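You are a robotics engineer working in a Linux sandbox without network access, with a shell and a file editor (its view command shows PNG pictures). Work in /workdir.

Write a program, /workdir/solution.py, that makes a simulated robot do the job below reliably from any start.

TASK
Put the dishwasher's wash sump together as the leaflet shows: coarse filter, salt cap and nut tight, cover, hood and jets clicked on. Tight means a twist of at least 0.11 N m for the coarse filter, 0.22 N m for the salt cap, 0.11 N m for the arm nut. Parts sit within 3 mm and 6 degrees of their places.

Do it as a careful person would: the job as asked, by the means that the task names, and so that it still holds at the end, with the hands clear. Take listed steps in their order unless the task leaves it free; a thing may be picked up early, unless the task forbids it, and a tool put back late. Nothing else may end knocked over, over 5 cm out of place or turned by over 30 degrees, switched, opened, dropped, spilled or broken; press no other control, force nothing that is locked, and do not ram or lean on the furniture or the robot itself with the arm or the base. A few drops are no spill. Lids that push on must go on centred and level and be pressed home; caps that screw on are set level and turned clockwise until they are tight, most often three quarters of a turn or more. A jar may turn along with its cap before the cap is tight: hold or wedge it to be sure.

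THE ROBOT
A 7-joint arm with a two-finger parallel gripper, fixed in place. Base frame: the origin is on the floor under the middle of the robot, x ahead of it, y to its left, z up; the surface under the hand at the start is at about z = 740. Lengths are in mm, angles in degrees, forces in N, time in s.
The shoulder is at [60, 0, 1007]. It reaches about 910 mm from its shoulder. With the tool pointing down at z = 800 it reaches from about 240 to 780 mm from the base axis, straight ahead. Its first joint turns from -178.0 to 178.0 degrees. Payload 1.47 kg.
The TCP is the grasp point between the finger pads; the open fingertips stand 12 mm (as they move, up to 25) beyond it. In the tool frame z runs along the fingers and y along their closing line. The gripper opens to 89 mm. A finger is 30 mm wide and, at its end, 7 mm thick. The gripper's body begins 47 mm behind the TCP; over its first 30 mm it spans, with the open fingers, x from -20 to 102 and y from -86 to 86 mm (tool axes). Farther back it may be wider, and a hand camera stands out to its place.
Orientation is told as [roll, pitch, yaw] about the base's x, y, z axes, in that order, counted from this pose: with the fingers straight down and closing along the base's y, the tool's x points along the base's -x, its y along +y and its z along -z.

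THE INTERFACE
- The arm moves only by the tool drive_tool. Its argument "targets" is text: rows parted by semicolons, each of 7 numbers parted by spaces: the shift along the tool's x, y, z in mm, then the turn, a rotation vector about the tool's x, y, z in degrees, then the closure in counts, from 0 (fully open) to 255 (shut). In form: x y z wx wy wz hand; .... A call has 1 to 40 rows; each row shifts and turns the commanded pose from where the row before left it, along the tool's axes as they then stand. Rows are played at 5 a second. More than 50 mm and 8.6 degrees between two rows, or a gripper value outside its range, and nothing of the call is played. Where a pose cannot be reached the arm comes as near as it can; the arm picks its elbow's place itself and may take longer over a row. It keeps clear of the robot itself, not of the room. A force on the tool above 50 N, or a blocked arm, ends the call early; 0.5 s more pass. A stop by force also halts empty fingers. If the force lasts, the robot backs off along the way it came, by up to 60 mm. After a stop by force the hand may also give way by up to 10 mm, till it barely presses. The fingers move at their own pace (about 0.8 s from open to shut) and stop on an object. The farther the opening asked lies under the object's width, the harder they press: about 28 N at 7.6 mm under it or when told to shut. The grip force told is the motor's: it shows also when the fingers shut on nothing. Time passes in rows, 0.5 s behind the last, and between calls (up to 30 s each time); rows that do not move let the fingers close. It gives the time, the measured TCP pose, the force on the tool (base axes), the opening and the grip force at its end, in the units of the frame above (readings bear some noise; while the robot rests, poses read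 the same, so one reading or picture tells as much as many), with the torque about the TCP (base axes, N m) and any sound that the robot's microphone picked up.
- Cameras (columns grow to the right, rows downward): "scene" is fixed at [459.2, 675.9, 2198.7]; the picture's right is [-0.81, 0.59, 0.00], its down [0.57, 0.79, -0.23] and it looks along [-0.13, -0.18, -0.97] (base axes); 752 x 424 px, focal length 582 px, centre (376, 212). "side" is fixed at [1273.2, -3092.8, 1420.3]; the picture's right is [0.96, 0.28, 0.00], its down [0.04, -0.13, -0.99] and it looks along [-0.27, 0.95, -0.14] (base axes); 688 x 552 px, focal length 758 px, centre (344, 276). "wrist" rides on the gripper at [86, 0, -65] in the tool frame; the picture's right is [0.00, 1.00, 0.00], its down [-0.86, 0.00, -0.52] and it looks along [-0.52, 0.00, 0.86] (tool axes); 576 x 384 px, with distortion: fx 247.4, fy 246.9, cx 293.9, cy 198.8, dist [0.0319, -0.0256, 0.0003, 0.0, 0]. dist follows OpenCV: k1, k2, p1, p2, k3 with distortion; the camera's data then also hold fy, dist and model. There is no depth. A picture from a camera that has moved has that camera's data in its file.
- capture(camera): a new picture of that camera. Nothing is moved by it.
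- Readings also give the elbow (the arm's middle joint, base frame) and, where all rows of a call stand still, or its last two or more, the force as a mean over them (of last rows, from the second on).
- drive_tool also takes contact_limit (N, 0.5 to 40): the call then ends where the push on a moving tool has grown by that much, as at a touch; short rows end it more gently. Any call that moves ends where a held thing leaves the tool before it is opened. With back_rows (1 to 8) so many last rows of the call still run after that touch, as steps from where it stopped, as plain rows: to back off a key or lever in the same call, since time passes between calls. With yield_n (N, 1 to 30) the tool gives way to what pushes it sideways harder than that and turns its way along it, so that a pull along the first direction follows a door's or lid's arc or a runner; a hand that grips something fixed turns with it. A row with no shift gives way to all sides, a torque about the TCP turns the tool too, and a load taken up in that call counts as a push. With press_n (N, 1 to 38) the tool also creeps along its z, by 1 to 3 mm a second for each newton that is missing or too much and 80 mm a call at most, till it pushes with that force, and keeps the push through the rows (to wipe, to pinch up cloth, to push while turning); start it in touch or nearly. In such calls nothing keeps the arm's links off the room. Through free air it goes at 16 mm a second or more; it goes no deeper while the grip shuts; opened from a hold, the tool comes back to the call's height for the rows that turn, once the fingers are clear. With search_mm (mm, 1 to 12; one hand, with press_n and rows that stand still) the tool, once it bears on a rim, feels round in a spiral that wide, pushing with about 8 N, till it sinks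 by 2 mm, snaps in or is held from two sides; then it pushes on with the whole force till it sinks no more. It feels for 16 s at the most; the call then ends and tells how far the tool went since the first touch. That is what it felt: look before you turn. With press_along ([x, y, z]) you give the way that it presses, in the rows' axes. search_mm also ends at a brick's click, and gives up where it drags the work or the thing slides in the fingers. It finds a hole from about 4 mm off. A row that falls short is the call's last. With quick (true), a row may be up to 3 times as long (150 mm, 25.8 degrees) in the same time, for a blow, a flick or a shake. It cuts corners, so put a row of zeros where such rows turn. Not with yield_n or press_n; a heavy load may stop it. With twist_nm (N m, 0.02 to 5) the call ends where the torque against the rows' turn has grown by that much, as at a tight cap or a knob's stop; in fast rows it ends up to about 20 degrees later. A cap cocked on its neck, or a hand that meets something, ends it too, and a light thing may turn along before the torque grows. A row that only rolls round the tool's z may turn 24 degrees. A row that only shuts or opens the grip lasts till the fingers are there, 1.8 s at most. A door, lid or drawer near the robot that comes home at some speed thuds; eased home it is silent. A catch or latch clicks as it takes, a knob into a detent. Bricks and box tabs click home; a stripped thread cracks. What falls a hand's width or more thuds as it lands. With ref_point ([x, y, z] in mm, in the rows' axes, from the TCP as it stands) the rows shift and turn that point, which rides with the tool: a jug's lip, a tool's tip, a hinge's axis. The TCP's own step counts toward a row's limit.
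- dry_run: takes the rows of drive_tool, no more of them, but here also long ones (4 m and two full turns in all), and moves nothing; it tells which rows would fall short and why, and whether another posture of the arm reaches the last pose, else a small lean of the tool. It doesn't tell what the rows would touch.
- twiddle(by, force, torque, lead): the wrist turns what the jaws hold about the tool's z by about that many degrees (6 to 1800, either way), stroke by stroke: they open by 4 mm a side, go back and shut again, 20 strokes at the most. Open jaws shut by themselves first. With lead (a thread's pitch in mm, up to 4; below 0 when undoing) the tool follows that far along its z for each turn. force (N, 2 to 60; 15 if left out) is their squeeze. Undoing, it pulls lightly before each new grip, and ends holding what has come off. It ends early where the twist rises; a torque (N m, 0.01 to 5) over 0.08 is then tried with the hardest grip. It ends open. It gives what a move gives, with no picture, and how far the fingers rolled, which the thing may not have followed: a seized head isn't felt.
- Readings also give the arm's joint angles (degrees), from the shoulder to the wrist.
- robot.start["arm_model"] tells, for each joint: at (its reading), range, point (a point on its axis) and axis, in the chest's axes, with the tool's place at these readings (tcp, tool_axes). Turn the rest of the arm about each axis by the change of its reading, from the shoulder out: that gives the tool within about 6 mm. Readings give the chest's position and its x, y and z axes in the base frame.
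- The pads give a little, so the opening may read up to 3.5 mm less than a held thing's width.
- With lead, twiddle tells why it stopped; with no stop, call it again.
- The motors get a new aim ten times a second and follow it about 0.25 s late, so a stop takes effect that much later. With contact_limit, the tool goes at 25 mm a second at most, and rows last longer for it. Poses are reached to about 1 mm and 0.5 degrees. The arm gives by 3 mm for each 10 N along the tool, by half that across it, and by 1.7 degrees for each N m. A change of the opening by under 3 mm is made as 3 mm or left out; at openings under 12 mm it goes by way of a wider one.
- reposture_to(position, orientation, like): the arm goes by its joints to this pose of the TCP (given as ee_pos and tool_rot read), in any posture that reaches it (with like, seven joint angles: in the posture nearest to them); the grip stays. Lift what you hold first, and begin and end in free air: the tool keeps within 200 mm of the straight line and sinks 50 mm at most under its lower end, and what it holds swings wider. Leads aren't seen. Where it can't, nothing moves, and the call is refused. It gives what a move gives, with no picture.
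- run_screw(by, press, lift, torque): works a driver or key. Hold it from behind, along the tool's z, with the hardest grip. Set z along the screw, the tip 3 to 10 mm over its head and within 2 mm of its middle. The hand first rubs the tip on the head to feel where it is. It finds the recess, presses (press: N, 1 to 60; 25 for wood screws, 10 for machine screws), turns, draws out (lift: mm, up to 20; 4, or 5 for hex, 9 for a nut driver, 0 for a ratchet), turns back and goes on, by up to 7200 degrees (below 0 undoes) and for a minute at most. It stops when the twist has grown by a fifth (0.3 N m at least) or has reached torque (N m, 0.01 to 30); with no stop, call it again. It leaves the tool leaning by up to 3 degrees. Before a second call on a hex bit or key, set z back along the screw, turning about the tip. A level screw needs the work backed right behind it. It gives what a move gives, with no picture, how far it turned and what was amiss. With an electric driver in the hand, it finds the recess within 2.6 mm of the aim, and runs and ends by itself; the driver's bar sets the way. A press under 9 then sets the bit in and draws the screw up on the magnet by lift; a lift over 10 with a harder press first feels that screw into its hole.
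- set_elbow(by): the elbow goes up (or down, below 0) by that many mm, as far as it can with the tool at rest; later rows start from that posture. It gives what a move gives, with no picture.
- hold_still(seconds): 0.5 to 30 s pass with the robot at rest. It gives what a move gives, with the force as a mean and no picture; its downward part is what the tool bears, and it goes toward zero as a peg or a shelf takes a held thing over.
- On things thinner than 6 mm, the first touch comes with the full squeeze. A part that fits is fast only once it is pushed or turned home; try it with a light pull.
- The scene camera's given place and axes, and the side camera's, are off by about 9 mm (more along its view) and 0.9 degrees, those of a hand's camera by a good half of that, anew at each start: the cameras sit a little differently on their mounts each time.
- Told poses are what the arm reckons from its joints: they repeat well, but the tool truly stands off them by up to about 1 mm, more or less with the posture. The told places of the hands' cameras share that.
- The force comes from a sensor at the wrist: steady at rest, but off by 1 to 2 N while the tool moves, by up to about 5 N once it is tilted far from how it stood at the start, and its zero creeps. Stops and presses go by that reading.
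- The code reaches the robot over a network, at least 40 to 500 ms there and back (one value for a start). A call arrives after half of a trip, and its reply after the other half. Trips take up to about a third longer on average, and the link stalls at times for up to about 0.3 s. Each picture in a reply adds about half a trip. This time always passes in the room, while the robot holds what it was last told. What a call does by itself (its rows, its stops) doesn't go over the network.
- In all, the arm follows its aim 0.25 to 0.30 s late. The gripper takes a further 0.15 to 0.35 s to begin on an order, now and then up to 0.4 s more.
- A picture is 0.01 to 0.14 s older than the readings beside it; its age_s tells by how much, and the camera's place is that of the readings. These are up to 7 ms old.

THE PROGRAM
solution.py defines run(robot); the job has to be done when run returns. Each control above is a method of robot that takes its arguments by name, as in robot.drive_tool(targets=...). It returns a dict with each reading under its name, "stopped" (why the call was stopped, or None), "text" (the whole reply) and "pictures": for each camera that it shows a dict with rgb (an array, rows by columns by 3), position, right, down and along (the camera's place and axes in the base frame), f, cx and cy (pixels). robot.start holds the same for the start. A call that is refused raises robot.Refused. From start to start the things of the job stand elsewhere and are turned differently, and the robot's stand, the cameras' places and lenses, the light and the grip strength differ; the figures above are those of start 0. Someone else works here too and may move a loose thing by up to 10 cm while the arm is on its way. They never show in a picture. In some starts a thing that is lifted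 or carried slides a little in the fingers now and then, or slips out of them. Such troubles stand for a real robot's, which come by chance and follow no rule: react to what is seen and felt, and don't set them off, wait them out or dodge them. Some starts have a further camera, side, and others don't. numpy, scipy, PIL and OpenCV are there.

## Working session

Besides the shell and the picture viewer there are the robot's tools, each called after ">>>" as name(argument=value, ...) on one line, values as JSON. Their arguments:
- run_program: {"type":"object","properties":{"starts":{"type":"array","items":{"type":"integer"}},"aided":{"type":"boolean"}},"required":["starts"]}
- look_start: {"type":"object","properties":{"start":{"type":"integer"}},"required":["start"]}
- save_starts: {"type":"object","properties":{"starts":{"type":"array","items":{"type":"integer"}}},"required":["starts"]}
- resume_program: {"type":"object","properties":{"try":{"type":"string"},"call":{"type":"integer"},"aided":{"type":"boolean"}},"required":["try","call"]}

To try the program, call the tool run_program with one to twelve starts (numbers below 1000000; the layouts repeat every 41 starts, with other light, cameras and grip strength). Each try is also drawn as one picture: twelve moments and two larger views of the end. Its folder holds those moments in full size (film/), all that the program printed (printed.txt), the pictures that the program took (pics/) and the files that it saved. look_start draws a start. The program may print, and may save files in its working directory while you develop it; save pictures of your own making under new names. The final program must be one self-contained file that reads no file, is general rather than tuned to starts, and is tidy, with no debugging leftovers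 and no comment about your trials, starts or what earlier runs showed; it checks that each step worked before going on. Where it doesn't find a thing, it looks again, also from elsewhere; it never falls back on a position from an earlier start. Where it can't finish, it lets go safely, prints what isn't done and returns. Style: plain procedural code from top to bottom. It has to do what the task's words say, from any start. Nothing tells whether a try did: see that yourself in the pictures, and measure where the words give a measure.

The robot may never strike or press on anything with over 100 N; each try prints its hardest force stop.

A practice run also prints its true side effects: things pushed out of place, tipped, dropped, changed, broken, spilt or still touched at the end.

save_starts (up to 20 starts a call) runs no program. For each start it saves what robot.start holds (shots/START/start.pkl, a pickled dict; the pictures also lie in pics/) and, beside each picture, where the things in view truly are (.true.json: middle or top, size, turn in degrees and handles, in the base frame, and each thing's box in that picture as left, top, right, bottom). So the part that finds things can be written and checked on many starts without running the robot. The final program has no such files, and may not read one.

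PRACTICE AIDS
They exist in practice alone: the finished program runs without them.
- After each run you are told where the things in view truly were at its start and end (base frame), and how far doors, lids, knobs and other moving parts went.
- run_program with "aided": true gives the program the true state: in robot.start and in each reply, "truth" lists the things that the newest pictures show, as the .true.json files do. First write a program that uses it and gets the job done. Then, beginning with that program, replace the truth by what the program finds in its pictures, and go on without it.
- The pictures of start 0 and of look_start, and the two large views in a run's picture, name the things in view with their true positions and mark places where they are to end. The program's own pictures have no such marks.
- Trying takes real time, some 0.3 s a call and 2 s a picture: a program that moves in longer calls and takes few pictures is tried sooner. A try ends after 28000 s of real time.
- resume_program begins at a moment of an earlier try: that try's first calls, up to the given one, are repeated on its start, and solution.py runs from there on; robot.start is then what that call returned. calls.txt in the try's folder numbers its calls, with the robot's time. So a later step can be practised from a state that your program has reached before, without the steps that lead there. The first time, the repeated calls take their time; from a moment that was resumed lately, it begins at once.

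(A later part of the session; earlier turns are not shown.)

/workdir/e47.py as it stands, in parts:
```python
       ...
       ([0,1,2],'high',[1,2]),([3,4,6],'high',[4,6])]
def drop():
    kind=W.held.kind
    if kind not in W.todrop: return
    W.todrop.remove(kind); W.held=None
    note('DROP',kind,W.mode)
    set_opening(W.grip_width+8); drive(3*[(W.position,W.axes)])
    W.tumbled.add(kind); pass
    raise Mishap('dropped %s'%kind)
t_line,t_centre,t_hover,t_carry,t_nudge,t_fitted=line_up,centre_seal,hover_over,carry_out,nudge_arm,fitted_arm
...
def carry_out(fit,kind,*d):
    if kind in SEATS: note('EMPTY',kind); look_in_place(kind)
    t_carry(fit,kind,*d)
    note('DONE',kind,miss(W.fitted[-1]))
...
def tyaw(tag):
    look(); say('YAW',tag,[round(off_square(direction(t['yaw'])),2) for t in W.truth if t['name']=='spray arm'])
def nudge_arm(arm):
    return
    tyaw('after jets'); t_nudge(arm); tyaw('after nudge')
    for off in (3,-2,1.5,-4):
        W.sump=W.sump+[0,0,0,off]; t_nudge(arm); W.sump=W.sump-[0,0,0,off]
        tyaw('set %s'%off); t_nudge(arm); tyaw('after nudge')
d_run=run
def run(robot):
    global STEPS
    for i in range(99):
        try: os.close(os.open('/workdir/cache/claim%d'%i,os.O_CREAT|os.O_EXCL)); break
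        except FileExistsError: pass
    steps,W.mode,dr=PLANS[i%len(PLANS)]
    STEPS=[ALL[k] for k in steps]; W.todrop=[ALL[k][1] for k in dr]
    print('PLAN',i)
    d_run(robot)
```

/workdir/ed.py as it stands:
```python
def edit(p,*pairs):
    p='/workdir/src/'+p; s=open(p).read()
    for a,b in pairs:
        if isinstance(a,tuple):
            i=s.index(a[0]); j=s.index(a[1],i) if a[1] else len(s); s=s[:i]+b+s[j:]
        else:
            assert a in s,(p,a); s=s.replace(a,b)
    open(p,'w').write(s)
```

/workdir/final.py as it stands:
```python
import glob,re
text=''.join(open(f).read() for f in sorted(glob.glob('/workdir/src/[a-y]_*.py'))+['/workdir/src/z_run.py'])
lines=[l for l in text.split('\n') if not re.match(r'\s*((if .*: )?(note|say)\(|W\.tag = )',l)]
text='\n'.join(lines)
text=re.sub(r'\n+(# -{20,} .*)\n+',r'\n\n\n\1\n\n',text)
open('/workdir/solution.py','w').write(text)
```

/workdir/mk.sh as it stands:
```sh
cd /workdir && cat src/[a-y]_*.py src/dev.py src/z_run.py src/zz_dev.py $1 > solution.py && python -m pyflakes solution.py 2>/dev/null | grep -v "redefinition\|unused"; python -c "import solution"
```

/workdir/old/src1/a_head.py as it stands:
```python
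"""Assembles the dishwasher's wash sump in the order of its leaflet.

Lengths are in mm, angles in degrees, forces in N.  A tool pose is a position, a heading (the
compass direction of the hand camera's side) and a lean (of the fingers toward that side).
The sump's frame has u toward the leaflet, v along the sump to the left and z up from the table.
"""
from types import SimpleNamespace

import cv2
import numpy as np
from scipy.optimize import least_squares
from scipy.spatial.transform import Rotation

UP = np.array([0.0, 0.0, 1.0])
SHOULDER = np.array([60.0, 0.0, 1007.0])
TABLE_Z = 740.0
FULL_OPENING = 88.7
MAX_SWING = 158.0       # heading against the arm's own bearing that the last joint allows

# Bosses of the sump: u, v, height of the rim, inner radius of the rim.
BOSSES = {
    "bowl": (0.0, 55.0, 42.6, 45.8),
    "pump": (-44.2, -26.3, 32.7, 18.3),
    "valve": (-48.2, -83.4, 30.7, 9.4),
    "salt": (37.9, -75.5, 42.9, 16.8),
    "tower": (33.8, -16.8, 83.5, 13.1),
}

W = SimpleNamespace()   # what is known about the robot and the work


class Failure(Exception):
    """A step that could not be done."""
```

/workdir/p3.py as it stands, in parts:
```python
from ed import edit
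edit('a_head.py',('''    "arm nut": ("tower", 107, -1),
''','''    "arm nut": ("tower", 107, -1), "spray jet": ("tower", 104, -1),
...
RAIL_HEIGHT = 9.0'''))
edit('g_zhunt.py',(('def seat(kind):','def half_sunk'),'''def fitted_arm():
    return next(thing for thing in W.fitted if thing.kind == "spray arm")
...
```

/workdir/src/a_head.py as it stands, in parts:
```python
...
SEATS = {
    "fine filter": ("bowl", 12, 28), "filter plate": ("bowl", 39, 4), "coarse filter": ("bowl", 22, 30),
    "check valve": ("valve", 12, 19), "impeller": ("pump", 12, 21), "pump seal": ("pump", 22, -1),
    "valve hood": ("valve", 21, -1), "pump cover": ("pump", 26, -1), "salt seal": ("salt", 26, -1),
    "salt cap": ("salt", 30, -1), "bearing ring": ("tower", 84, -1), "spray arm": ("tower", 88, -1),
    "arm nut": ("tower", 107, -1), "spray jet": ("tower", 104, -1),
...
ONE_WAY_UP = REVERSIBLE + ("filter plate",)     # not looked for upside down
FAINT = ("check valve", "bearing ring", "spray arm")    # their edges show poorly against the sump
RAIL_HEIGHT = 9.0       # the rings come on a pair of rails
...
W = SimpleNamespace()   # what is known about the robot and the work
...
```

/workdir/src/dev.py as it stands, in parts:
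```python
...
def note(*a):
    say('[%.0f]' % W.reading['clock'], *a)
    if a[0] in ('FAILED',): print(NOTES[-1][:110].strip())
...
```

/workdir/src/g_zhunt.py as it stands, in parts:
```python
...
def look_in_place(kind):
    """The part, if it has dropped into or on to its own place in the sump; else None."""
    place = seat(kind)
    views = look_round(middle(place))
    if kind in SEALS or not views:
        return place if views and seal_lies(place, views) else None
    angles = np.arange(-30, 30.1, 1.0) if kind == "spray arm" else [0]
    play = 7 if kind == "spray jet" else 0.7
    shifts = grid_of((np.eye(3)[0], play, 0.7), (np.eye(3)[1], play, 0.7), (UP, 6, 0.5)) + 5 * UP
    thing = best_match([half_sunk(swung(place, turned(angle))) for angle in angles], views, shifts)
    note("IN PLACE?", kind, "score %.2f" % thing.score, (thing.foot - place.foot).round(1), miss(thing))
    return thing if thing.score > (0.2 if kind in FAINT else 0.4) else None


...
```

```bash
cd /workdir; for s in 142 144 145 146 147 149 154; do echo "== $s"; grep -h "IN PLACE\|SEAL" runs/060_start$s/notes.txt | sed 's/.*\(\[[0-9]*\] [A-Za-z]\)/\1/' | cut -c1-75; done; for s in 141 143; do echo "== $s"; grep -h "IN PLACE" runs/060_start$s/notes.txt| cut -c1-100;  sed -n '/EMPTY spray jet/,$p' runs/060_start$s/notes.txt | cut -c1-190 | head -42; done
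```

```text
== 142
[187] SEAL down 0 astray 0 TRUE[ 131.4 -100.6  -16.8] t0
[312] SEAL down 495 astray 0 TRUE[ 1.4 -0.6  0.2] t0
[320] SEAL down 509 astray 0 TRUE[ 1.4 -0.6  0.2] t0
[340] IN PLACE? salt cap score 0.17 [0.  0.  3.5] TRUE[ 37.4 -87.6 -33.5] t
[431] IN PLACE? salt cap score 0.73 [0.  0.  6.5] TRUE[ 1.4  0.4 -0.5] t0
[577] IN PLACE? bearing ring score 0.07 [0.7 0.  0.5] TRUE[ 117.  -190.2  -
[667] IN PLACE? bearing ring score 0.52 [ 0.  0. -1.] TRUE[ 0.7 -0.2  1.2] 
== 144
[152] IN PLACE? check valve score -0.06 [0.7 0.7 5.5] 
[206] IN PLACE? impeller score 0.04 [-0.7 -0.7 -1. ] 
[290] IN PLACE? impeller score 0.67 [ 0.7  0.  -1. ] TRUE[-1.2  0.3  1. ] t
[307] IN PLACE? valve hood score 0.01 [ 0.  0. -1.] TRUE[ 111.1 -151.5  -20
[384] IN PLACE? valve hood score 0.67 [0. 0. 1.] TRUE[-0.9 -0.5  0.5] t0
== 145
[139] IN PLACE? fine filter score 0.10 [0.7 0.  7.5] TRUE[ 51.2 277.  -19.3
[245] IN PLACE? fine filter score 0.83 [0.7 0.  0. ] TRUE[ 0.2 -1.   0.2] t
[265] IN PLACE? filter plate score 0.31 [-0.7 -0.7  5. ] TRUE[-201.4   45.7
[334] IN PLACE? filter plate score 0.66 [ 0.7 -0.7  0.5] TRUE[ 0.2  0.7 -0.
[349] IN PLACE? coarse filter score 0.23 [ 0.7 -0.7 -1. ] TRUE[-63.8  69.7 
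[418] IN PLACE? coarse filter score 0.66 [ 0.7 -0.7  4.5] TRUE[ 0.2 -0.3 -0
== 146
[152] IN PLACE? check valve score 0.00 [ 0.  -0.7  5. ] 
[271] IN PLACE? check valve score 0.34 [ 0.7 -0.7 -1. ] TRUE[0.8 1.6 1.1] t
[288] IN PLACE? impeller score 0.06 [-0.7 -0.7 -1. ] 
[366] IN PLACE? impeller score 0.69 [ 0.  -0.7 -0.5] TRUE[1.  0.4 0.5] t0
[383] IN PLACE? valve hood score 0.01 [ 0.7 -0.7 -0.5] TRUE[114.8 108.6 -21
[454] IN PLACE? valve hood score 0.66 [0. 0. 1.] TRUE[ 0.5 -0.1  0.5] t0
== 147
[156] IN PLACE? fine filter score 0.08 [-0.7 -0.7  7.5] TRUE[ 61.  140.8 -1
[209] IN PLACE? filter plate score 0.29 [-0.7 -0.7  5.5] TRUE[-158.   222.8
[289] IN PLACE? filter plate score 0.69 [0.  0.  0.5] TRUE[-0.7 -0.9 -0.9] 
[311] IN PLACE? coarse filter score 0.27 [-0.7 -0.7 -1. ] TRUE[ 67.  226.8 
[468] IN PLACE? coarse filter score 0.62 [0. 0. 4.] TRUE[-0.7 -0.9  0.2] t0
== 149
[156] IN PLACE? impeller score 0.03 [ 0.7  0.7 -1. ] TRUE[155.6 250.9 -11. 
[204] SEAL down 0 astray 0 TRUE[  90.3 -267.4  -12.8] t0
[298] SEAL down 520 astray 0 TRUE[-0.7 -0.4  0.2] t0
[307] SEAL down 531 astray 0 TRUE[-0.7 -0.4  0.2] t0
[320] IN PLACE? pump cover score 0.09 [-0.7 -0.7 -1. ] TRUE[ 46.  248.3 -25
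[409] IN PLACE? pump cover score 0.74 [ 0.  -0.7  1.5] TRUE[-0.7  0.3 -0.5]
== 154
[151] IN PLACE? check valve score -0.02 [-0.7 -0.7 11. ] TRUE[ 104.  -235.1
[229] IN PLACE? check valve score 0.28 [ 0.  -0.7 -1. ] TRUE[-0.7  1.9  1.1
[246] IN PLACE? impeller score 0.05 [-0.7  0.7 -1. ] TRUE[-77.4 340.3 -11. 
[362] IN PLACE? impeller score 0.71 [-0.7  0.7 -0.5] TRUE[0.6 0.3 0.5] t0
[379] IN PLACE? valve hood score 0.02 [ 0.  -0.7 -1. ] TRUE[ 30.3 -74.1 -20
[458] IN PLACE? valve hood score 0.70 [-0.7  0.   1. ] TRUE[1.  0.2 0.5] t0
== 141
[157] IN PLACE? bearing ring score 0.06 [ 0.7 -0.7 -1. ] TRUE[ 105.9 -230.4  -73.8] t0
[230] IN PLACE? bearing ring score 0.57 [ 0.   0.  -0.5] TRUE[ 1.6 -0.1  0.7] t0
[246] IN PLACE? spray arm score 0.09 [0.  0.7 0. ] TRUE[-141.4 -134.8  -88. ] t0 y92
[323] IN PLACE? spray arm score 0.47 [-0.7  0.7 -0.5] TRUE[ 1.3 -0.8  0.5] t0 y90
[342] IN PLACE? spray jet score 0.06 [ 6.3 -5.6 -0.5] TRUE[ -13.8  140.4 -103.5] t0
[416] IN PLACE? spray jet score 0.63 [0.  0.7 1. ] TRUE[ 1.5  0.1 -0. ] t0
[323] EMPTY spray jet
[342] IN PLACE? spray jet score 0.06 [ 6.3 -5.6 -0.5] TRUE[ -13.8  140.4 -103.5] t0
[342] pick spray jet [-118. -257.    0.] tilt 0 heading 5 lean 0 cost 0 width 16
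[345] sight spray jet 0.73 TRUE[ 1.7 -0.2 -0. ] t0
[352] down at 0.0 [-0.2  0.4 -0.5]
[360] in hand 0.26 -> 0.32 False [0.5 0.  0. ] tilt 0 16.1 TRUE[-0.4  1.3 -0. ] t0 TRUE[-0.  1. -0.] t0
[360] DROP spray jet high
[363] LOST dropped spray jet
[398] rails [  17.4 -254.1    0. ] 0.1 0.65
[398] missing ['spray jet'] {'spray arm', 'spray jet', 'bearing ring'}
[416] IN PLACE? spray jet score 0.63 [0.  0.7 1. ] TRUE[ 1.5  0.1 -0. ] t0
[416] pick spray jet [  34. -144.  105.] tilt 0 heading 21 lean 0 cost 0 width 16
[419] sight spray jet 0.61 TRUE[ 1.7 -0.1 -0. ] t0
[425] down at 0.0 [-0.3  0.5 -0.6]
[434] in hand 0.40 -> 0.40 False [0. 0. 0.] tilt 0 15.5 TRUE[ 1.1 -0.9  0.2] t0 TRUE[ 1.1 -0.9  0.2] t0
[434] arm yaw 89.5 0.43 3.0 TRUE[ 0.6  0.9 -0. ] t0 y89
[442] inserted to 102.1 of 105 [-0.3  0.4 -0.5]
10.5:-0 8.4:-1 7.5:-0 5.5:-0 4.7:1 4.2:2 3.2:3 2.5:4 1.7:4 1.1:6 0.6:7 0.3:8 -0.1:9 [463] JET AGAIN
[465] in hand 0.39 -> 0.42 False [-0.5  0.   0. ] tilt 0 15.5 TRUE[ 0.8 -0.3  0.6] t0 TRUE[0.4 0.1 0.6] t0
[465] arm yaw 89.9 0.34 3.0 TRUE[ 1.6 -0.1 -0. ] t0 y89
[474] inserted to 102.4 of 105 [-0.6  0.6 -0.4]
9.5:-0 8.7:-1 6.5:-0 5.6:-0 4.4:1 3.8:2 2.6:3 2.2:4 1.5:5 0.5:6 0.0:7 -0.3:8 [493] JET AGAIN
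[494] in hand 0.04 -> 0.29 True [-1.   0.  -0.5] tilt 0 15.5 TRUE[1.5 0.4 1.5] t0 TRUE[0.8 1.1 1. ] t0
[494] arm yaw 90.0 0.36 3.0 TRUE[ 1.6 -0.1 -0. ] t0 y89
[504] inserted to 102.9 of 105 [-0.5  0.2 -0.2]
11.6:1 10.8:2 10.4:2 9.0:4 8.5:4 7.9:6 7.4:7 3.7:4 3.0:5 2.2:6 1.7:8 1.2:8 0.7:10 0.1:11 -0.3:12 [527] JET AGAIN
[527] LOST a jet does not click on
[531] set aside spray jet [-115. -164.   29.] heading 91 lean 0 of 0
[560]   flip 0.75 0.39
[560] inspect spray jet [-115. -164.    8.] tilt 0 score 0.75 TRUE[ 1.1 -0.6 -0. ] t0
[560] pick spray jet [122. -44.   0.] tilt 0 heading 91 lean 0 cost 1 width 16
[571] sight spray jet 0.73 TRUE[ 0.7  0.3 -0. ] t0
[577] down at 0.0 [-0.6  0.5 -0.8]
[584] in hand 0.20 -> 0.30 False [-0.5  0.  -1. ] tilt 0 16.1 TRUE[ 1.3  0.3 -0. ] t0 TRUE[ 0.9  0.6 -1. ] t0
[584] arm yaw 90.3 0.37 3.0 TRUE[ 0.6  0.9 -0. ] t0 y90
[593] inserted to 102.1 of 105 [-0.5  0.8 -0.4]
11.0:-0 9.0:-1 7.2:-0 6.3:-0 5.4:1 4.5:3 4.1:4 3.2:4 2.4:5 1.9:6 1.1:8 0.6:8 0.3:10 -0.1:11 [615] JET AGAIN
[616] in hand 0.19 -> 0.32 False [-0.5  0.  -1.5] tilt 0 16.1 TRUE[ 1.9 -0.5  1.2] t0 TRUE[ 1.6 -0.2 -0.3] t0
[616] arm yaw 89.3 0.36 3.0 TRUE[ 1.6 -0.1 -0. ] t0 y90
[626] inserted to 101.9 of 105 [-0.5  0.4 -0.9]
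10.6:-1 8.6:-1 7.6:-0 5.8:-0 5.3:1 4.3:2 3.6:3 2.8:4 2.2:5 1.5:6 1.0:7 0.5:8 0.0:10 -0.3:11 [648] JET AGAIN
[649] in hand 0.07 -> 0.36 True [-0.5 -0.  -2. ] tilt 0 16.1 TRUE[ 1.7 -0.8  1.4] t0 TRUE[ 1.3 -0.4 -0.6] t0
== 143
[159] IN PLACE? bearing ring score 0.06 [ 0.7 -0.7  1.5] TRUE[-137.2 -248.8  -76.3] t0
[207] IN PLACE? spray arm score 0.09 [0.7 0.  1.5] TRUE[-195.2   50.5  -89.5] t0 y89
[289] IN PLACE? spray arm score 0.48 [ 0.   0.7 -0.5] TRUE[ 0.5 -1.2  0.5] t0 y91
[304] IN PLACE? spray jet score 0.03 [ 4.2 -5.6 -0.5] TRUE[-147.9   34.1 -103.5] t0
[391] IN PLACE? spray jet score 0.66 [-1.4  0.   1. ] TRUE[ 1.  -0.5  0. ] t0
[289] EMPTY spray jet
[304] IN PLACE? spray jet score 0.03 [ 4.2 -5.6 -0.5] TRUE[-147.9   34.1 -103.5] t0
[304] pick spray jet [-107.   93.    0.] tilt 0 heading 20 lean 0 cost 0 width 16
[308] sight spray jet 0.69 TRUE[ 0.4 -0.9  0. ] t0
[314] down at 0.0 [0.5 0.  0.8]
[322] in hand 0.08 -> 0.21 False [ 0.5 -0.   1. ] tilt 0 15.8 TRUE[-0.3  0.6 -0.2] t0 TRUE[-0.3  0.1  0.8] t0
[322] arm yaw 90.7 0.32 3.0 TRUE[ 0.5 -0.5  0. ] t0 y91
[326] DROP spray jet low
[328] LOST dropped spray jet
[371] rails [ -35.9 -275.2    0. ] -8.4 0.66
[371] missing ['spray jet'] {'spray arm', 'spray jet'}
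[391] IN PLACE? spray jet score 0.66 [-1.4  0.   1. ] TRUE[ 1.  -0.5  0. ] t0
[391] pick spray jet [  34. -145.  105.] tilt 0 heading 6 lean 0 cost 0 width 16
[393] sight spray jet 0.6 TRUE[ 0.9 -0.2  0. ] t0
[398] down at 0.0 [0.5 0.1 0.9]
[405] in hand 0.09 -> 0.20 False [ 1. -0.  1.] tilt 0 15.5 TRUE[-1.1  1.3  0.4] t0 TRUE[-1.1  0.3  1.4] t0
[405] arm yaw 90.4 0.31 3.0 TRUE[ 0.5 -0.5  0. ] t0 y90
[412] inserted to 105.5 of 105 [ 0.5 -0.1  0.9]
9.7:1 8.1:1 7.4:2 6.3:3 5.5:4 2.6:2 1.7:3 0.8:5 0.3:5 -0.7:6 [428] JET AGAIN
[429] in hand 0.18 -> 0.31 False [-0.5  0.   0. ] tilt 0 15.5 TRUE[0.1 1.4 2.5] t0 TRUE[0.1 1.9 2.5] t0
[429] arm yaw 89.9 0.35 3.0 TRUE[0.5 0.5 0. ] t0 y90
[438] inserted to 101.8 of 105 [0.7 0.2 0.7]
10.0:1 8.6:2 6.5:2 5.5:2 3.8:1 2.8:3 2.0:4 1.5:5 0.7:6 -0.3:6 [453] JET AGAIN
[454] in hand 0.10 -> 0.25 False [-0.   0.  -0.5] tilt 0 15.5 TRUE[-0.4  1.8  2.2] t0 TRUE[-0.4  1.8  1.7] t0
[454] arm yaw 89.1 0.32 3.0 TRUE[0.5 0.5 0. ] t0 y90
[463] inserted to 102.3 of 105 [0.3 0.2 0.9]
10.1:1 9.1:2 8.4:3 8.0:4 6.8:5 5.9:7 5.3:8 4.7:10 4.5:10 3.6:12 3.2:13 2.7:14 2.2:16 1.8:18 0.6:18 -3.9:15 [485] JET AGAIN
[485] LOST a jet does not click on
[489] set aside spray jet [  95. -210.   29.] heading -132 lean 0 of 0
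[518]   flip 0.71 0.40
[518] inspect spray jet [  95. -210.    8.] tilt 0 score 0.71 TRUE[0.2 0.2 0. ] t0
[518] pick spray jet [-111. -115.    0.] tilt 0 heading 61 lean 0 cost 0 width 16
[526] sight spray jet 0.77 TRUE[ 1.1 -0.6  0. ] t0
[534] down at 0.0 [0.4 0.3 0.9]
[539] in hand 0.03 -> 0.18 False [0.5 0.  0.5] tilt 0 15.5 TRUE[-0.6  0.6 -0.2] t0 TRUE[-0.6  0.1  0.3] t0
[539] arm yaw 87.9 0.32 3.0 TRUE[0.5 0.5 0. ] t0 y88
[548] inserted to 102.6 of 105 [0.6 0.1 0.7]
10.2:1 8.6:1 7.7:1 6.3:1 5.1:2 4.7:4 4.0:4 3.2:6 2.2:7 1.5:8 0.6:9 0.1:11 -0.4:12 [567] JET AGAIN
[568] in hand 0.12 -> 0.22 False [0.  0.  0.5] tilt 0 15.5 TRUE[-0.3  0.5 -0.2] t0 TRUE[-0.3  0.5  0.3] t0
[568] arm yaw 87.7 0.32 3.0 TRUE[0.5 0.5 0. ] t0 y87
[577] inserted to 102.3 of 105 [0.5 0.1 0.5]
11.2:0 9.3:1 8.3:1 6.5:1 5.5:2 5.2:3 4.3:4 3.1:6 2.5:7 2.0:8 1.0:9 0.6:10 0.2:11 -0.3:12 [597] JET AGAIN
```

```bash
cd /workdir; python - <<'E'
from ed import edit
edit('g_zhunt.py',('(0.2 if kind in FAINT else 0.4)','(0.2 if kind in FAINT else 0.45)'))
s=open('e47.py').read()
a=s.index('PLANS='); b=s.index('def drop')
s=s[:a]+'''PLANS=[([10,11,12,13,14,15],'low',[13]),([10,11,12,13,14,15],'low',[14]),([10,11,12,13,14,15],'high',[15])]
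'''+s[b:]
s=s.replace("    if kind not in W.todrop: return\n","    if kind not in W.todrop or len(W.fitted)+10!=W.dr[0]: return\n").replace("    print('PLAN',i)","    print('PLAN',i); W.dr=dr")
s=s.replace("    if kind in SEATS: note('EMPTY',kind); look_in_place(kind)\n","    if kind=='spray jet': note('EMPTY',kind); look_in_place(kind)\n")
a=s.index('def nudge_arm'); b=s.index('d_run=run')
s=s[:a]+"def nudge_arm(arm):\n    tyaw('after jets'); t_nudge(arm); tyaw('after nudge')\n"+s[b:]
open('e47.py','w').write(s)
E
rm -f cache/claim*; sh mk.sh e47.py
```

```text
(no output)
```

>>> run_program(starts=[141,143,148], aided=true)

```text
start 141: the program ran to its end; ended at 630 s after 330 calls; force stops 0; side effects: none; picture: runs/061_start141/film.png
truly, at the start (base frame, mm): fine filter middle [313.0, 675.0, 763.0], turned -7.0 degrees; filter plate middle [248.0, 526.0, 749.0], turned 143.0 degrees; pump impeller middle [235.0, 703.0, 757.0], turned 153.0 degrees; pump seal middle [674.0, 327.0, 751.0], turned -45.0 degrees; check valve middle [686.0, 232.0, 756.0], turned 50.0 degrees; salt seal middle [614.0, 267.0, 751.0], turned -45.0 degrees; bearing ring middle [561.0, 214.0, 751.0], turned -45.0 degrees; spray arm middle [313.0, 311.0, 752.0], turned -43.0 degrees; coarse filter middle [394.0, 618.0, 764.0], turned -174.0 degrees; pump cover middle [161.0, 602.0, 753.0], turned -131.0 degrees; valve hood middle [526.0, 268.0, 754.0], turned 90.0 degrees; salt cap middle [471.0, 541.0, 750.0], turned 128.0 degrees; arm nut middle [598.0, 146.0, 749.0], turned 24.0 degrees; spray jet middle [537.0, 489.0, 748.0], turned 119.0 degrees; spray jet middle [519.0, 167.0, 748.0], turned 68.0 degrees; spray jet middle [368.0, 352.0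, 748.0], turned -26.0 degrees
truly, at the end (base frame, mm): fine filter middle [313.0, 675.0, 763.0], turned -7.0 degrees; filter plate middle [248.0, 526.0, 749.0], turned 143.0 degrees; pump impeller middle [235.0, 703.0, 757.0], turned 153.0 degrees; pump seal middle [674.0, 327.0, 751.0], turned -45.0 degrees; check valve middle [686.0, 232.0, 756.0], turned 50.0 degrees; salt seal middle [614.0, 267.0, 751.0], turned -45.0 degrees; spray arm middle [456.0, 445.0, 840.0], turned -46.0 degrees; coarse filter middle [394.0, 618.0, 764.0], turned -174.0 degrees; pump cover middle [161.0, 602.0, 753.0], turned -131.0 degrees; valve hood middle [526.0, 268.0, 754.0], turned 90.0 degrees; salt cap middle [471.0, 541.0, 750.0], turned 128.0 degrees; arm nut middle [455.0, 445.0, 856.0], turned 72.0 degrees; spray jet middle [366.0, 537.0, 852.0], turned -62.0 degrees; spray jet middle [545.0, 354.0, 852.0], turned 93.0 degrees; spray jet middle [405.0, 497.0, 852.0], turned 77.0 degrees; ring rest middle [617.0, 271.0, 744.0], turned -45.0 degrees
PLAN 1
The arm nut is tight: 0.18 N m after 2151 degrees.
Trying again: dropped spray jet.
The sump is put together.

start 143: the program ran to its end; ended at 602 s after 356 calls; force stops 0; side effects: none; picture: runs/061_start143/film.png
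truly, at the start (base frame, mm): fine filter middle [562.0, 258.0, 763.0], turned -170.0 degrees; filter plate middle [315.0, 222.0, 749.0], turned -74.0 degrees; pump impeller middle [534.0, 183.0, 757.0], turned 137.0 degrees; pump seal middle [508.0, -329.0, 751.0], turned -98.0 degrees; check valve middle [388.0, -201.0, 756.0], turned -139.0 degrees; salt seal middle [424.0, -316.0, 751.0], turned -98.0 degrees; bearing ring middle [350.0, -306.0, 751.0], turned -98.0 degrees; spray arm middle [292.0, -6.0, 752.0], turned -91.0 degrees; coarse filter middle [541.0, 112.0, 764.0], turned -85.0 degrees; pump cover middle [433.0, 141.0, 753.0], turned -179.0 degrees; valve hood middle [576.0, -74.0, 754.0], turned 175.0 degrees; salt cap middle [475.0, -198.0, 750.0], turned -78.0 degrees; arm nut middle [328.0, -223.0, 749.0], turned -19.0 degrees; spray jet middle [343.0, -156.0, 748.0], turned 97.0 degrees; spray jet middle [346.0, 52.0, 748.0], turned 179.0 degrees; spray jet middle [284.0, -303.0, 748.0], turned 123.0 degrees
truly, at the end (base frame, mm): fine filter middle [562.0, 258.0, 763.0], turned -170.0 degrees; filter plate middle [315.0, 222.0, 749.0], turned -74.0 degrees; pump impeller middle [534.0, 183.0, 757.0], turned 137.0 degrees; pump seal middle [508.0, -329.0, 751.0], turned -98.0 degrees; check valve middle [388.0, -201.0, 756.0], turned -139.0 degrees; salt seal middle [424.0, -316.0, 751.0], turned -98.0 degrees; spray arm middle [487.0, -57.0, 840.0], turned -89.0 degrees; coarse filter middle [541.0, 112.0, 764.0], turned -85.0 degrees; pump cover middle [433.0, 141.0, 753.0], turned -179.0 degrees; valve hood middle [576.0, -74.0, 754.0], turned 175.0 degrees; salt cap middle [475.0, -198.0, 750.0], turned -78.0 degrees; arm nut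 middle [487.0, -57.0, 856.0], turned 56.0 degrees; spray jet middle [486.0, 15.0, 852.0], turned 3.0 degrees; spray jet middle [489.0, -185.0, 852.0], turned -148.0 degrees; spray jet middle [485.0, 71.0, 852.0], turned 68.0 degrees; sump leaflet middle [736.0, -79.0, 873.0], turned -97.0 degrees
PLAN 0
The arm nut is tight: 0.20 N m after 2152 degrees.
Trying again: dropped spray jet.
The sump is put together.

start 148: the program ran to its end; ended at 808 s after 443 calls; force stops 0; side effects: none; picture: runs/061_start148/film.png
truly, at the start (base frame, mm): fine filter middle [616.0, 309.0, 763.0], turned 178.0 degrees; filter plate middle [356.0, 370.0, 749.0], turned -19.0 degrees; pump impeller middle [627.0, 229.0, 757.0], turned 158.0 degrees; pump seal middle [608.0, -136.0, 751.0], turned -88.0 degrees; check valve middle [477.0, -48.0, 756.0], turned 176.0 degrees; salt seal middle [523.0, -139.0, 751.0], turned -88.0 degrees; bearing ring middle [448.0, -142.0, 751.0], turned -88.0 degrees; spray arm middle [378.0, 103.0, 752.0], turned -85.0 degrees; coarse filter middle [524.0, 319.0, 764.0], turned -171.0 degrees; pump cover middle [633.0, 116.0, 753.0], turned -104.0 degrees; valve hood middle [605.0, -75.0, 754.0], turned -174.0 degrees; salt cap middle [642.0, 14.0, 750.0], turned -150.0 degrees; arm nut middle [528.0, -205.0, 749.0], turned -91.0 degrees; spray jet middle [587.0, -199.0, 748.0], turned 98.0 degrees; spray jet middle [422.0, -212.0, 748.0], turned -130.0 degrees; spray jet middle [317.0, 100.0, 748.0], turned -11.0 degrees
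truly, at the end (base frame, mm): fine filter middle [616.0, 309.0, 763.0], turned 178.0 degrees; filter plate middle [356.0, 370.0, 749.0], turned -19.0 degrees; pump impeller middle [627.0, 229.0, 757.0], turned 158.0 degrees; pump seal middle [608.0, -136.0, 751.0], turned -88.0 degrees; check valve middle [477.0, -48.0, 756.0], turned 176.0 degrees; salt seal middle [523.0, -139.0, 751.0], turned -88.0 degrees; spray arm middle [537.0, 93.0, 840.0], turned -90.0 degrees; coarse filter middle [524.0, 319.0, 764.0], turned -171.0 degrees; pump cover middle [633.0, 116.0, 753.0], turned -104.0 degrees; valve hood middle [605.0, -75.0, 754.0], turned -174.0 degrees; salt cap middle [642.0, 14.0, 750.0], turned -150.0 degrees; arm nut middle [537.0, 93.0, 856.0], turned -19.0 degrees; spray jet middle [538.0, -35.0, 852.0], turned 90.0 degrees; spray jet middle [536.0, 221.0, 852.0], turned 0.0 degrees; spray jet middle [536.0, 165.0, 852.0], turned -153.0 degrees; ring rest middle [528.0, -139.0, 744.0], turned -88.0 degrees
PLAN 2
Trying again: the spray arm is not where it was.
The arm nut is tight: 0.19 N m after 2153 degrees.
Trying again: dropped spray jet.
The sump is put together.
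```

```bash
cd /workdir; for s in 141 143 148; do echo "== $s"; grep -h "IN PLACE\|YAW\|DROP\|LOST\|AGAIN" runs/061_start$s/notes.txt | sed 's/.*\(\[[0-9]*\] [A-Za-z]\)/\1/' | cut -c1-95; done
```

```text
== 141
[368] IN PLACE? spray jet score 0.04 [ 6.3 -6.3 -0.5] TRUE[ -12.8  141.9 -103.5] t0
[432] IN PLACE? spray jet score 0.02 [-7.  7.  6.] TRUE[ 140.7  -14.  -110. ] t0
[456] DROP spray jet low
[459] LOST dropped spray jet
[513] IN PLACE? spray jet score 0.48 [-0.7  0.   0.5] TRUE[0.7 0.2 0.5] t0
[571] IN PLACE? spray jet score 0.02 [-4.2  2.1  8. ] TRUE[ 45.3 -41.9  -8. ] t0
YAW after jets [-1.11]
YAW after nudge [-1.11]
== 143
[348] IN PLACE? spray jet score 0.03 [2.1 1.4 0.5] TRUE[-145.4   27.1 -104.5] t0
[371] DROP spray jet low
[374] LOST dropped spray jet
[437] IN PLACE? spray jet score 0.65 [0.7 0.  1. ] TRUE[ 0.7 -0.5 -0. ] t0
[495] IN PLACE? spray jet score 0.01 [ 2.8 -2.1 -1. ] TRUE[  -2.9 -197.4    1. ] t0
[548] IN PLACE? spray jet score 0.02 [5.6 7.  6.5] TRUE[ -8.  -63.5  -6.5] t0
YAW after jets [0.83]
YAW after nudge [0.83]
== 148
[154] LOST the spray arm is not where it was
[374] IN PLACE? spray jet score 0.02 [-7.   2.8 -0.5] TRUE[  55.2 -167.1 -103.5] t0
[433] IN PLACE? spray jet score 0.02 [5.6 0.7 6.5] TRUE[-225.4  -66.  -110.5] t0
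[487] IN PLACE? spray jet score 0.02 [7. 0. 3.] TRUE[ -7.7 -56.3  -3. ] t0
[511] DROP spray jet high
[514] LOST dropped spray jet
[568] IN PLACE? spray jet score 0.43 [-1.4  0.   0. ] TRUE[ 0.7 -0.3  1. ] t0
YAW after jets [2.88]
YAW after nudge [-0.12]
```

```bash
cd /workdir; python - <<'E'
from ed import edit
edit('a_head.py',('''FAINT = ("check valve", "bearing ring", "spray arm")    # their edges show poorly against the sump''','''FAINT = ("check valve", "bearing ring", "spray arm", "arm nut", "spray jet")    # their edges show poorly in place'''))
E
python final.py; python lint.py; python -m pyflakes solution.py; python -c "import solution"; cp solution.py old/final_062.py; rm -rf old/src_062; cp -r src old/src_062; diff old/final_055.py solution.py | grep '^>' | cut -c3- | head -230
```

```text
unused globals ['run']
long []
# Where each part belongs: its boss, the height of its foot, and the height over its foot from which it shows there.
SEATS = {
    "fine filter": ("bowl", 12, 28), "filter plate": ("bowl", 39, 4), "coarse filter": ("bowl", 22, 30),
    "check valve": ("valve", 12, 19), "impeller": ("pump", 12, 21), "pump seal": ("pump", 22, -1),
    "valve hood": ("valve", 21, -1), "pump cover": ("pump", 26, -1), "salt seal": ("salt", 26, -1),
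    "salt cap": ("salt", 30, -1), "bearing ring": ("tower", 84, -1), "spray arm": ("tower", 88, -1),
    "arm nut": ("tower", 107, -1), "spray jet": ("tower", 104, -1),
}
FAINT = ("check valve", "bearing ring", "spray arm", "arm nut", "spray jet")    # their edges show poorly in place
               or (thing.kind not in SEALS and np.linalg.norm(middle(thing) - middle(other)) < 9)
def fitted_arm():
    return next(thing for thing in W.fitted if thing.kind == "spray arm")


def seat(kind):
    """The next part of this kind as it sits in its place."""
    boss, height, _ = SEATS[kind]
    foot = on_sump(*BOSSES[boss][:2], height)
    if kind == "spray jet":
        foot = foot + PEGS[sum(thing.kind == kind for thing in W.fitted)] * fitted_arm().axes[:, 0]
    return make_thing(kind, foot, turned(W.sump[3] + 90))


def half_sunk(thing):
    """A part in its place, with only the edges that the sump leaves in view."""
    seen = make_thing(thing.kind, thing.foot, thing.axes)
    seen.shown = lambda points: points[:, 2] > SEATS[thing.kind][2]
    return seen


def rubber_areas(thing, view):
    """How many square mm of a seal show on its seat, and how many elsewhere at its boss."""
    _, warmth, green = COLOURS[thing.kind]
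    rubber = (view.tints[..., 2] / green > 0.45) & (view.tints[..., 1] * warmth > 0)
    radius = size_of(thing.kind)[0] - 2
    scale = view.focal[0] / np.linalg.norm(camera(view)[1] - thing.foot)
    around, seated = np.zeros((2, *rubber.shape), np.uint8)
    outside = np.concatenate([circle(radius + 14, z, 24)[0] for z in (-8, 28)])
    cv2.fillConvexPoly(around, cv2.convexHull(np.round(project(view, thing.foot + outside)).astype(np.int32)), 1)
    ring = np.round(project(view, thing.foot + circle(radius, 1.8, 48)[0])).astype(np.int32)
    cv2.polylines(seated, [ring], True, 1, int(9 * scale))
    return (rubber & (seated > 0)).sum() / scale ** 2, (rubber & (around > seated)).sum() / scale ** 2


def seal_lies(thing, views):
    """Whether all of a seal that shows is down on its seat."""
    down, astray = np.mean([rubber_areas(thing, view) for view in views], axis=0)
    return down > 250 and astray < 0.08 * down


def look_in_place(kind):
    """The part, if it has dropped into or on to its own place in the sump; else None."""
    place = seat(kind)
    views = look_round(middle(place))
    if kind in SEALS or not views:
        return place if views and seal_lies(place, views) else None
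    angles = np.arange(-30, 30.1, 1.0) if kind == "spray arm" else [0]
    play = 7 if kind == "spray jet" else 0.7
    shifts = grid_of((np.eye(3)[0], play, 0.7), (np.eye(3)[1], play, 0.7), (UP, 6, 0.5)) + 5 * UP
    thing = best_match([half_sunk(swung(place, turned(angle))) for angle in angles], views, shifts)
    return thing if thing.score > (0.2 if kind in FAINT else 0.45) else None


def loose_parts(kind):
    return [thing for thing in W.loose if thing.kind == kind]


    if needed in missing_kinds():
        W.loose += filter(None, [look_in_place(needed)])
        if not loose_parts(needed):
        if not loose_parts(needed):
        if loose_parts(needed):
    """Take a part of this kind into the hand; one that lies on the work or tipped over goes first."""
    if not loose_parts(kind):
    take(max(loose_parts(kind), key=lambda thing: tilt_of(thing) + 2 * thing.foot[2]))
def shows_in_place(thing, views):
    scores = edge_score(half_sunk(thing), views, shifts)
def confirm(thing):
    if not (shows_in_place(thing, views) or shows_in_place(thing, views + look_round(middle(thing)))):
def drop_in(kind, heading, rim, entry):
    thing = seat(kind)
    for fallen in loose_parts(kind):
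        if np.linalg.norm(fallen.foot - thing.foot) < 2.5 and tilt_of(fallen) < 2:
            W.loose = [other for other in W.loose if other is not fallen]
            return make_thing(kind, thing.foot, turned(azimuth(fallen.axes[:, 0])))
    insert(thing.foot, entry, SEATS[kind][1])
    confirm(thing)
def click_on(kind, heading):
    thing, (boss, height, _) = seat(kind), SEATS[kind]
def screw_on(kind, first, last, rim, start, pitch, torque):
    thing = seat(kind)
    confirm(thing)
def seal_is_on(thing, boss):
        if seal_lies(thing, [add_tints(look(), W.table)]):
            return True
        comb(thing, boss)
        if seal_lies(thing, [add_tints(look(), W.table)]):
def lay_seal(kind):
    thing, boss = seat(kind), SEATS[kind][0]
    fallen = any(np.linalg.norm(other.foot[:2] - thing.foot[:2]) < 4 for other in loose_parts(kind))
    if fallen and seal_is_on(thing, boss):
    if not seal_is_on(thing, boss):
    blades = [points_of(seat(kind))]
def off_square(way):
    """The angle between a line and the length of the sump."""
    return wrap(2 * (azimuth(way) - W.sump[3] - 90)) / 2


    askew = off_square(carried().foot - arm.foot)
    arm = fitted_arm()
def nudge_arm(arm):
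    """Should the spray arm have swung as its last jet was let go, push it square again with a finger at that jet."""
    width, tips, _ = GRIPS["spray jet"]
    height, play = W.position[2], (W.reading["width"] - width) / 2
    for _ in range(3):
        measure_arm(arm, look())
        askew = off_square(arm.axes[:, 0])
        if abs(askew) < 0.9:
            return
        now = jet_on(arm, PEGS[-1]).foot
        goal = arm.foot + turned(-askew) @ (now - arm.foot)
        move([*now[:2], height])
        if not lower(now[2] + tips + tip_length(width), 3, 4):
            move([*(goal + play * unit(goal - now))[:2], W.position[2]], step=1, contact_limit=5)
            move([*goal[:2], W.position[2]], step=2)
        move([*W.position[:2], height], step=12)


    (drop_in, "fine filter", 115, 46, 24),
    (drop_in, "filter plate", 115, 58, 44),
    (screw_on, "coarse filter", 120, -120, 58, 26.7, 4.8, 0.18),
    (drop_in, "check valve", -110, 44, 32),
    (drop_in, "impeller", -120, 44, 34),
    (lay_seal, "pump seal"),
    (click_on, "valve hood", -110),
    (click_on, "pump cover", -125),
    (lay_seal, "salt seal"),
    (screw_on, "salt cap", -45, -128, 46, 36.8, 3.2, 0.33),
    (drop_in, "bearing ring", 0, 118, 106),
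    (fit_arm, "spray arm", 90, 118, 106),
    (screw_on, "arm nut", 130, -130, 118, 113.9, 1.2, 0.18),
        nudge_arm(fitted_arm())
        left = ", ".join(step[1] for step in STEPS[len(W.fitted):])
        print("Stopped: %s. Not fitted: %s." % (failure, left or "nothing"))
python3.13: No module named pyflakes
```

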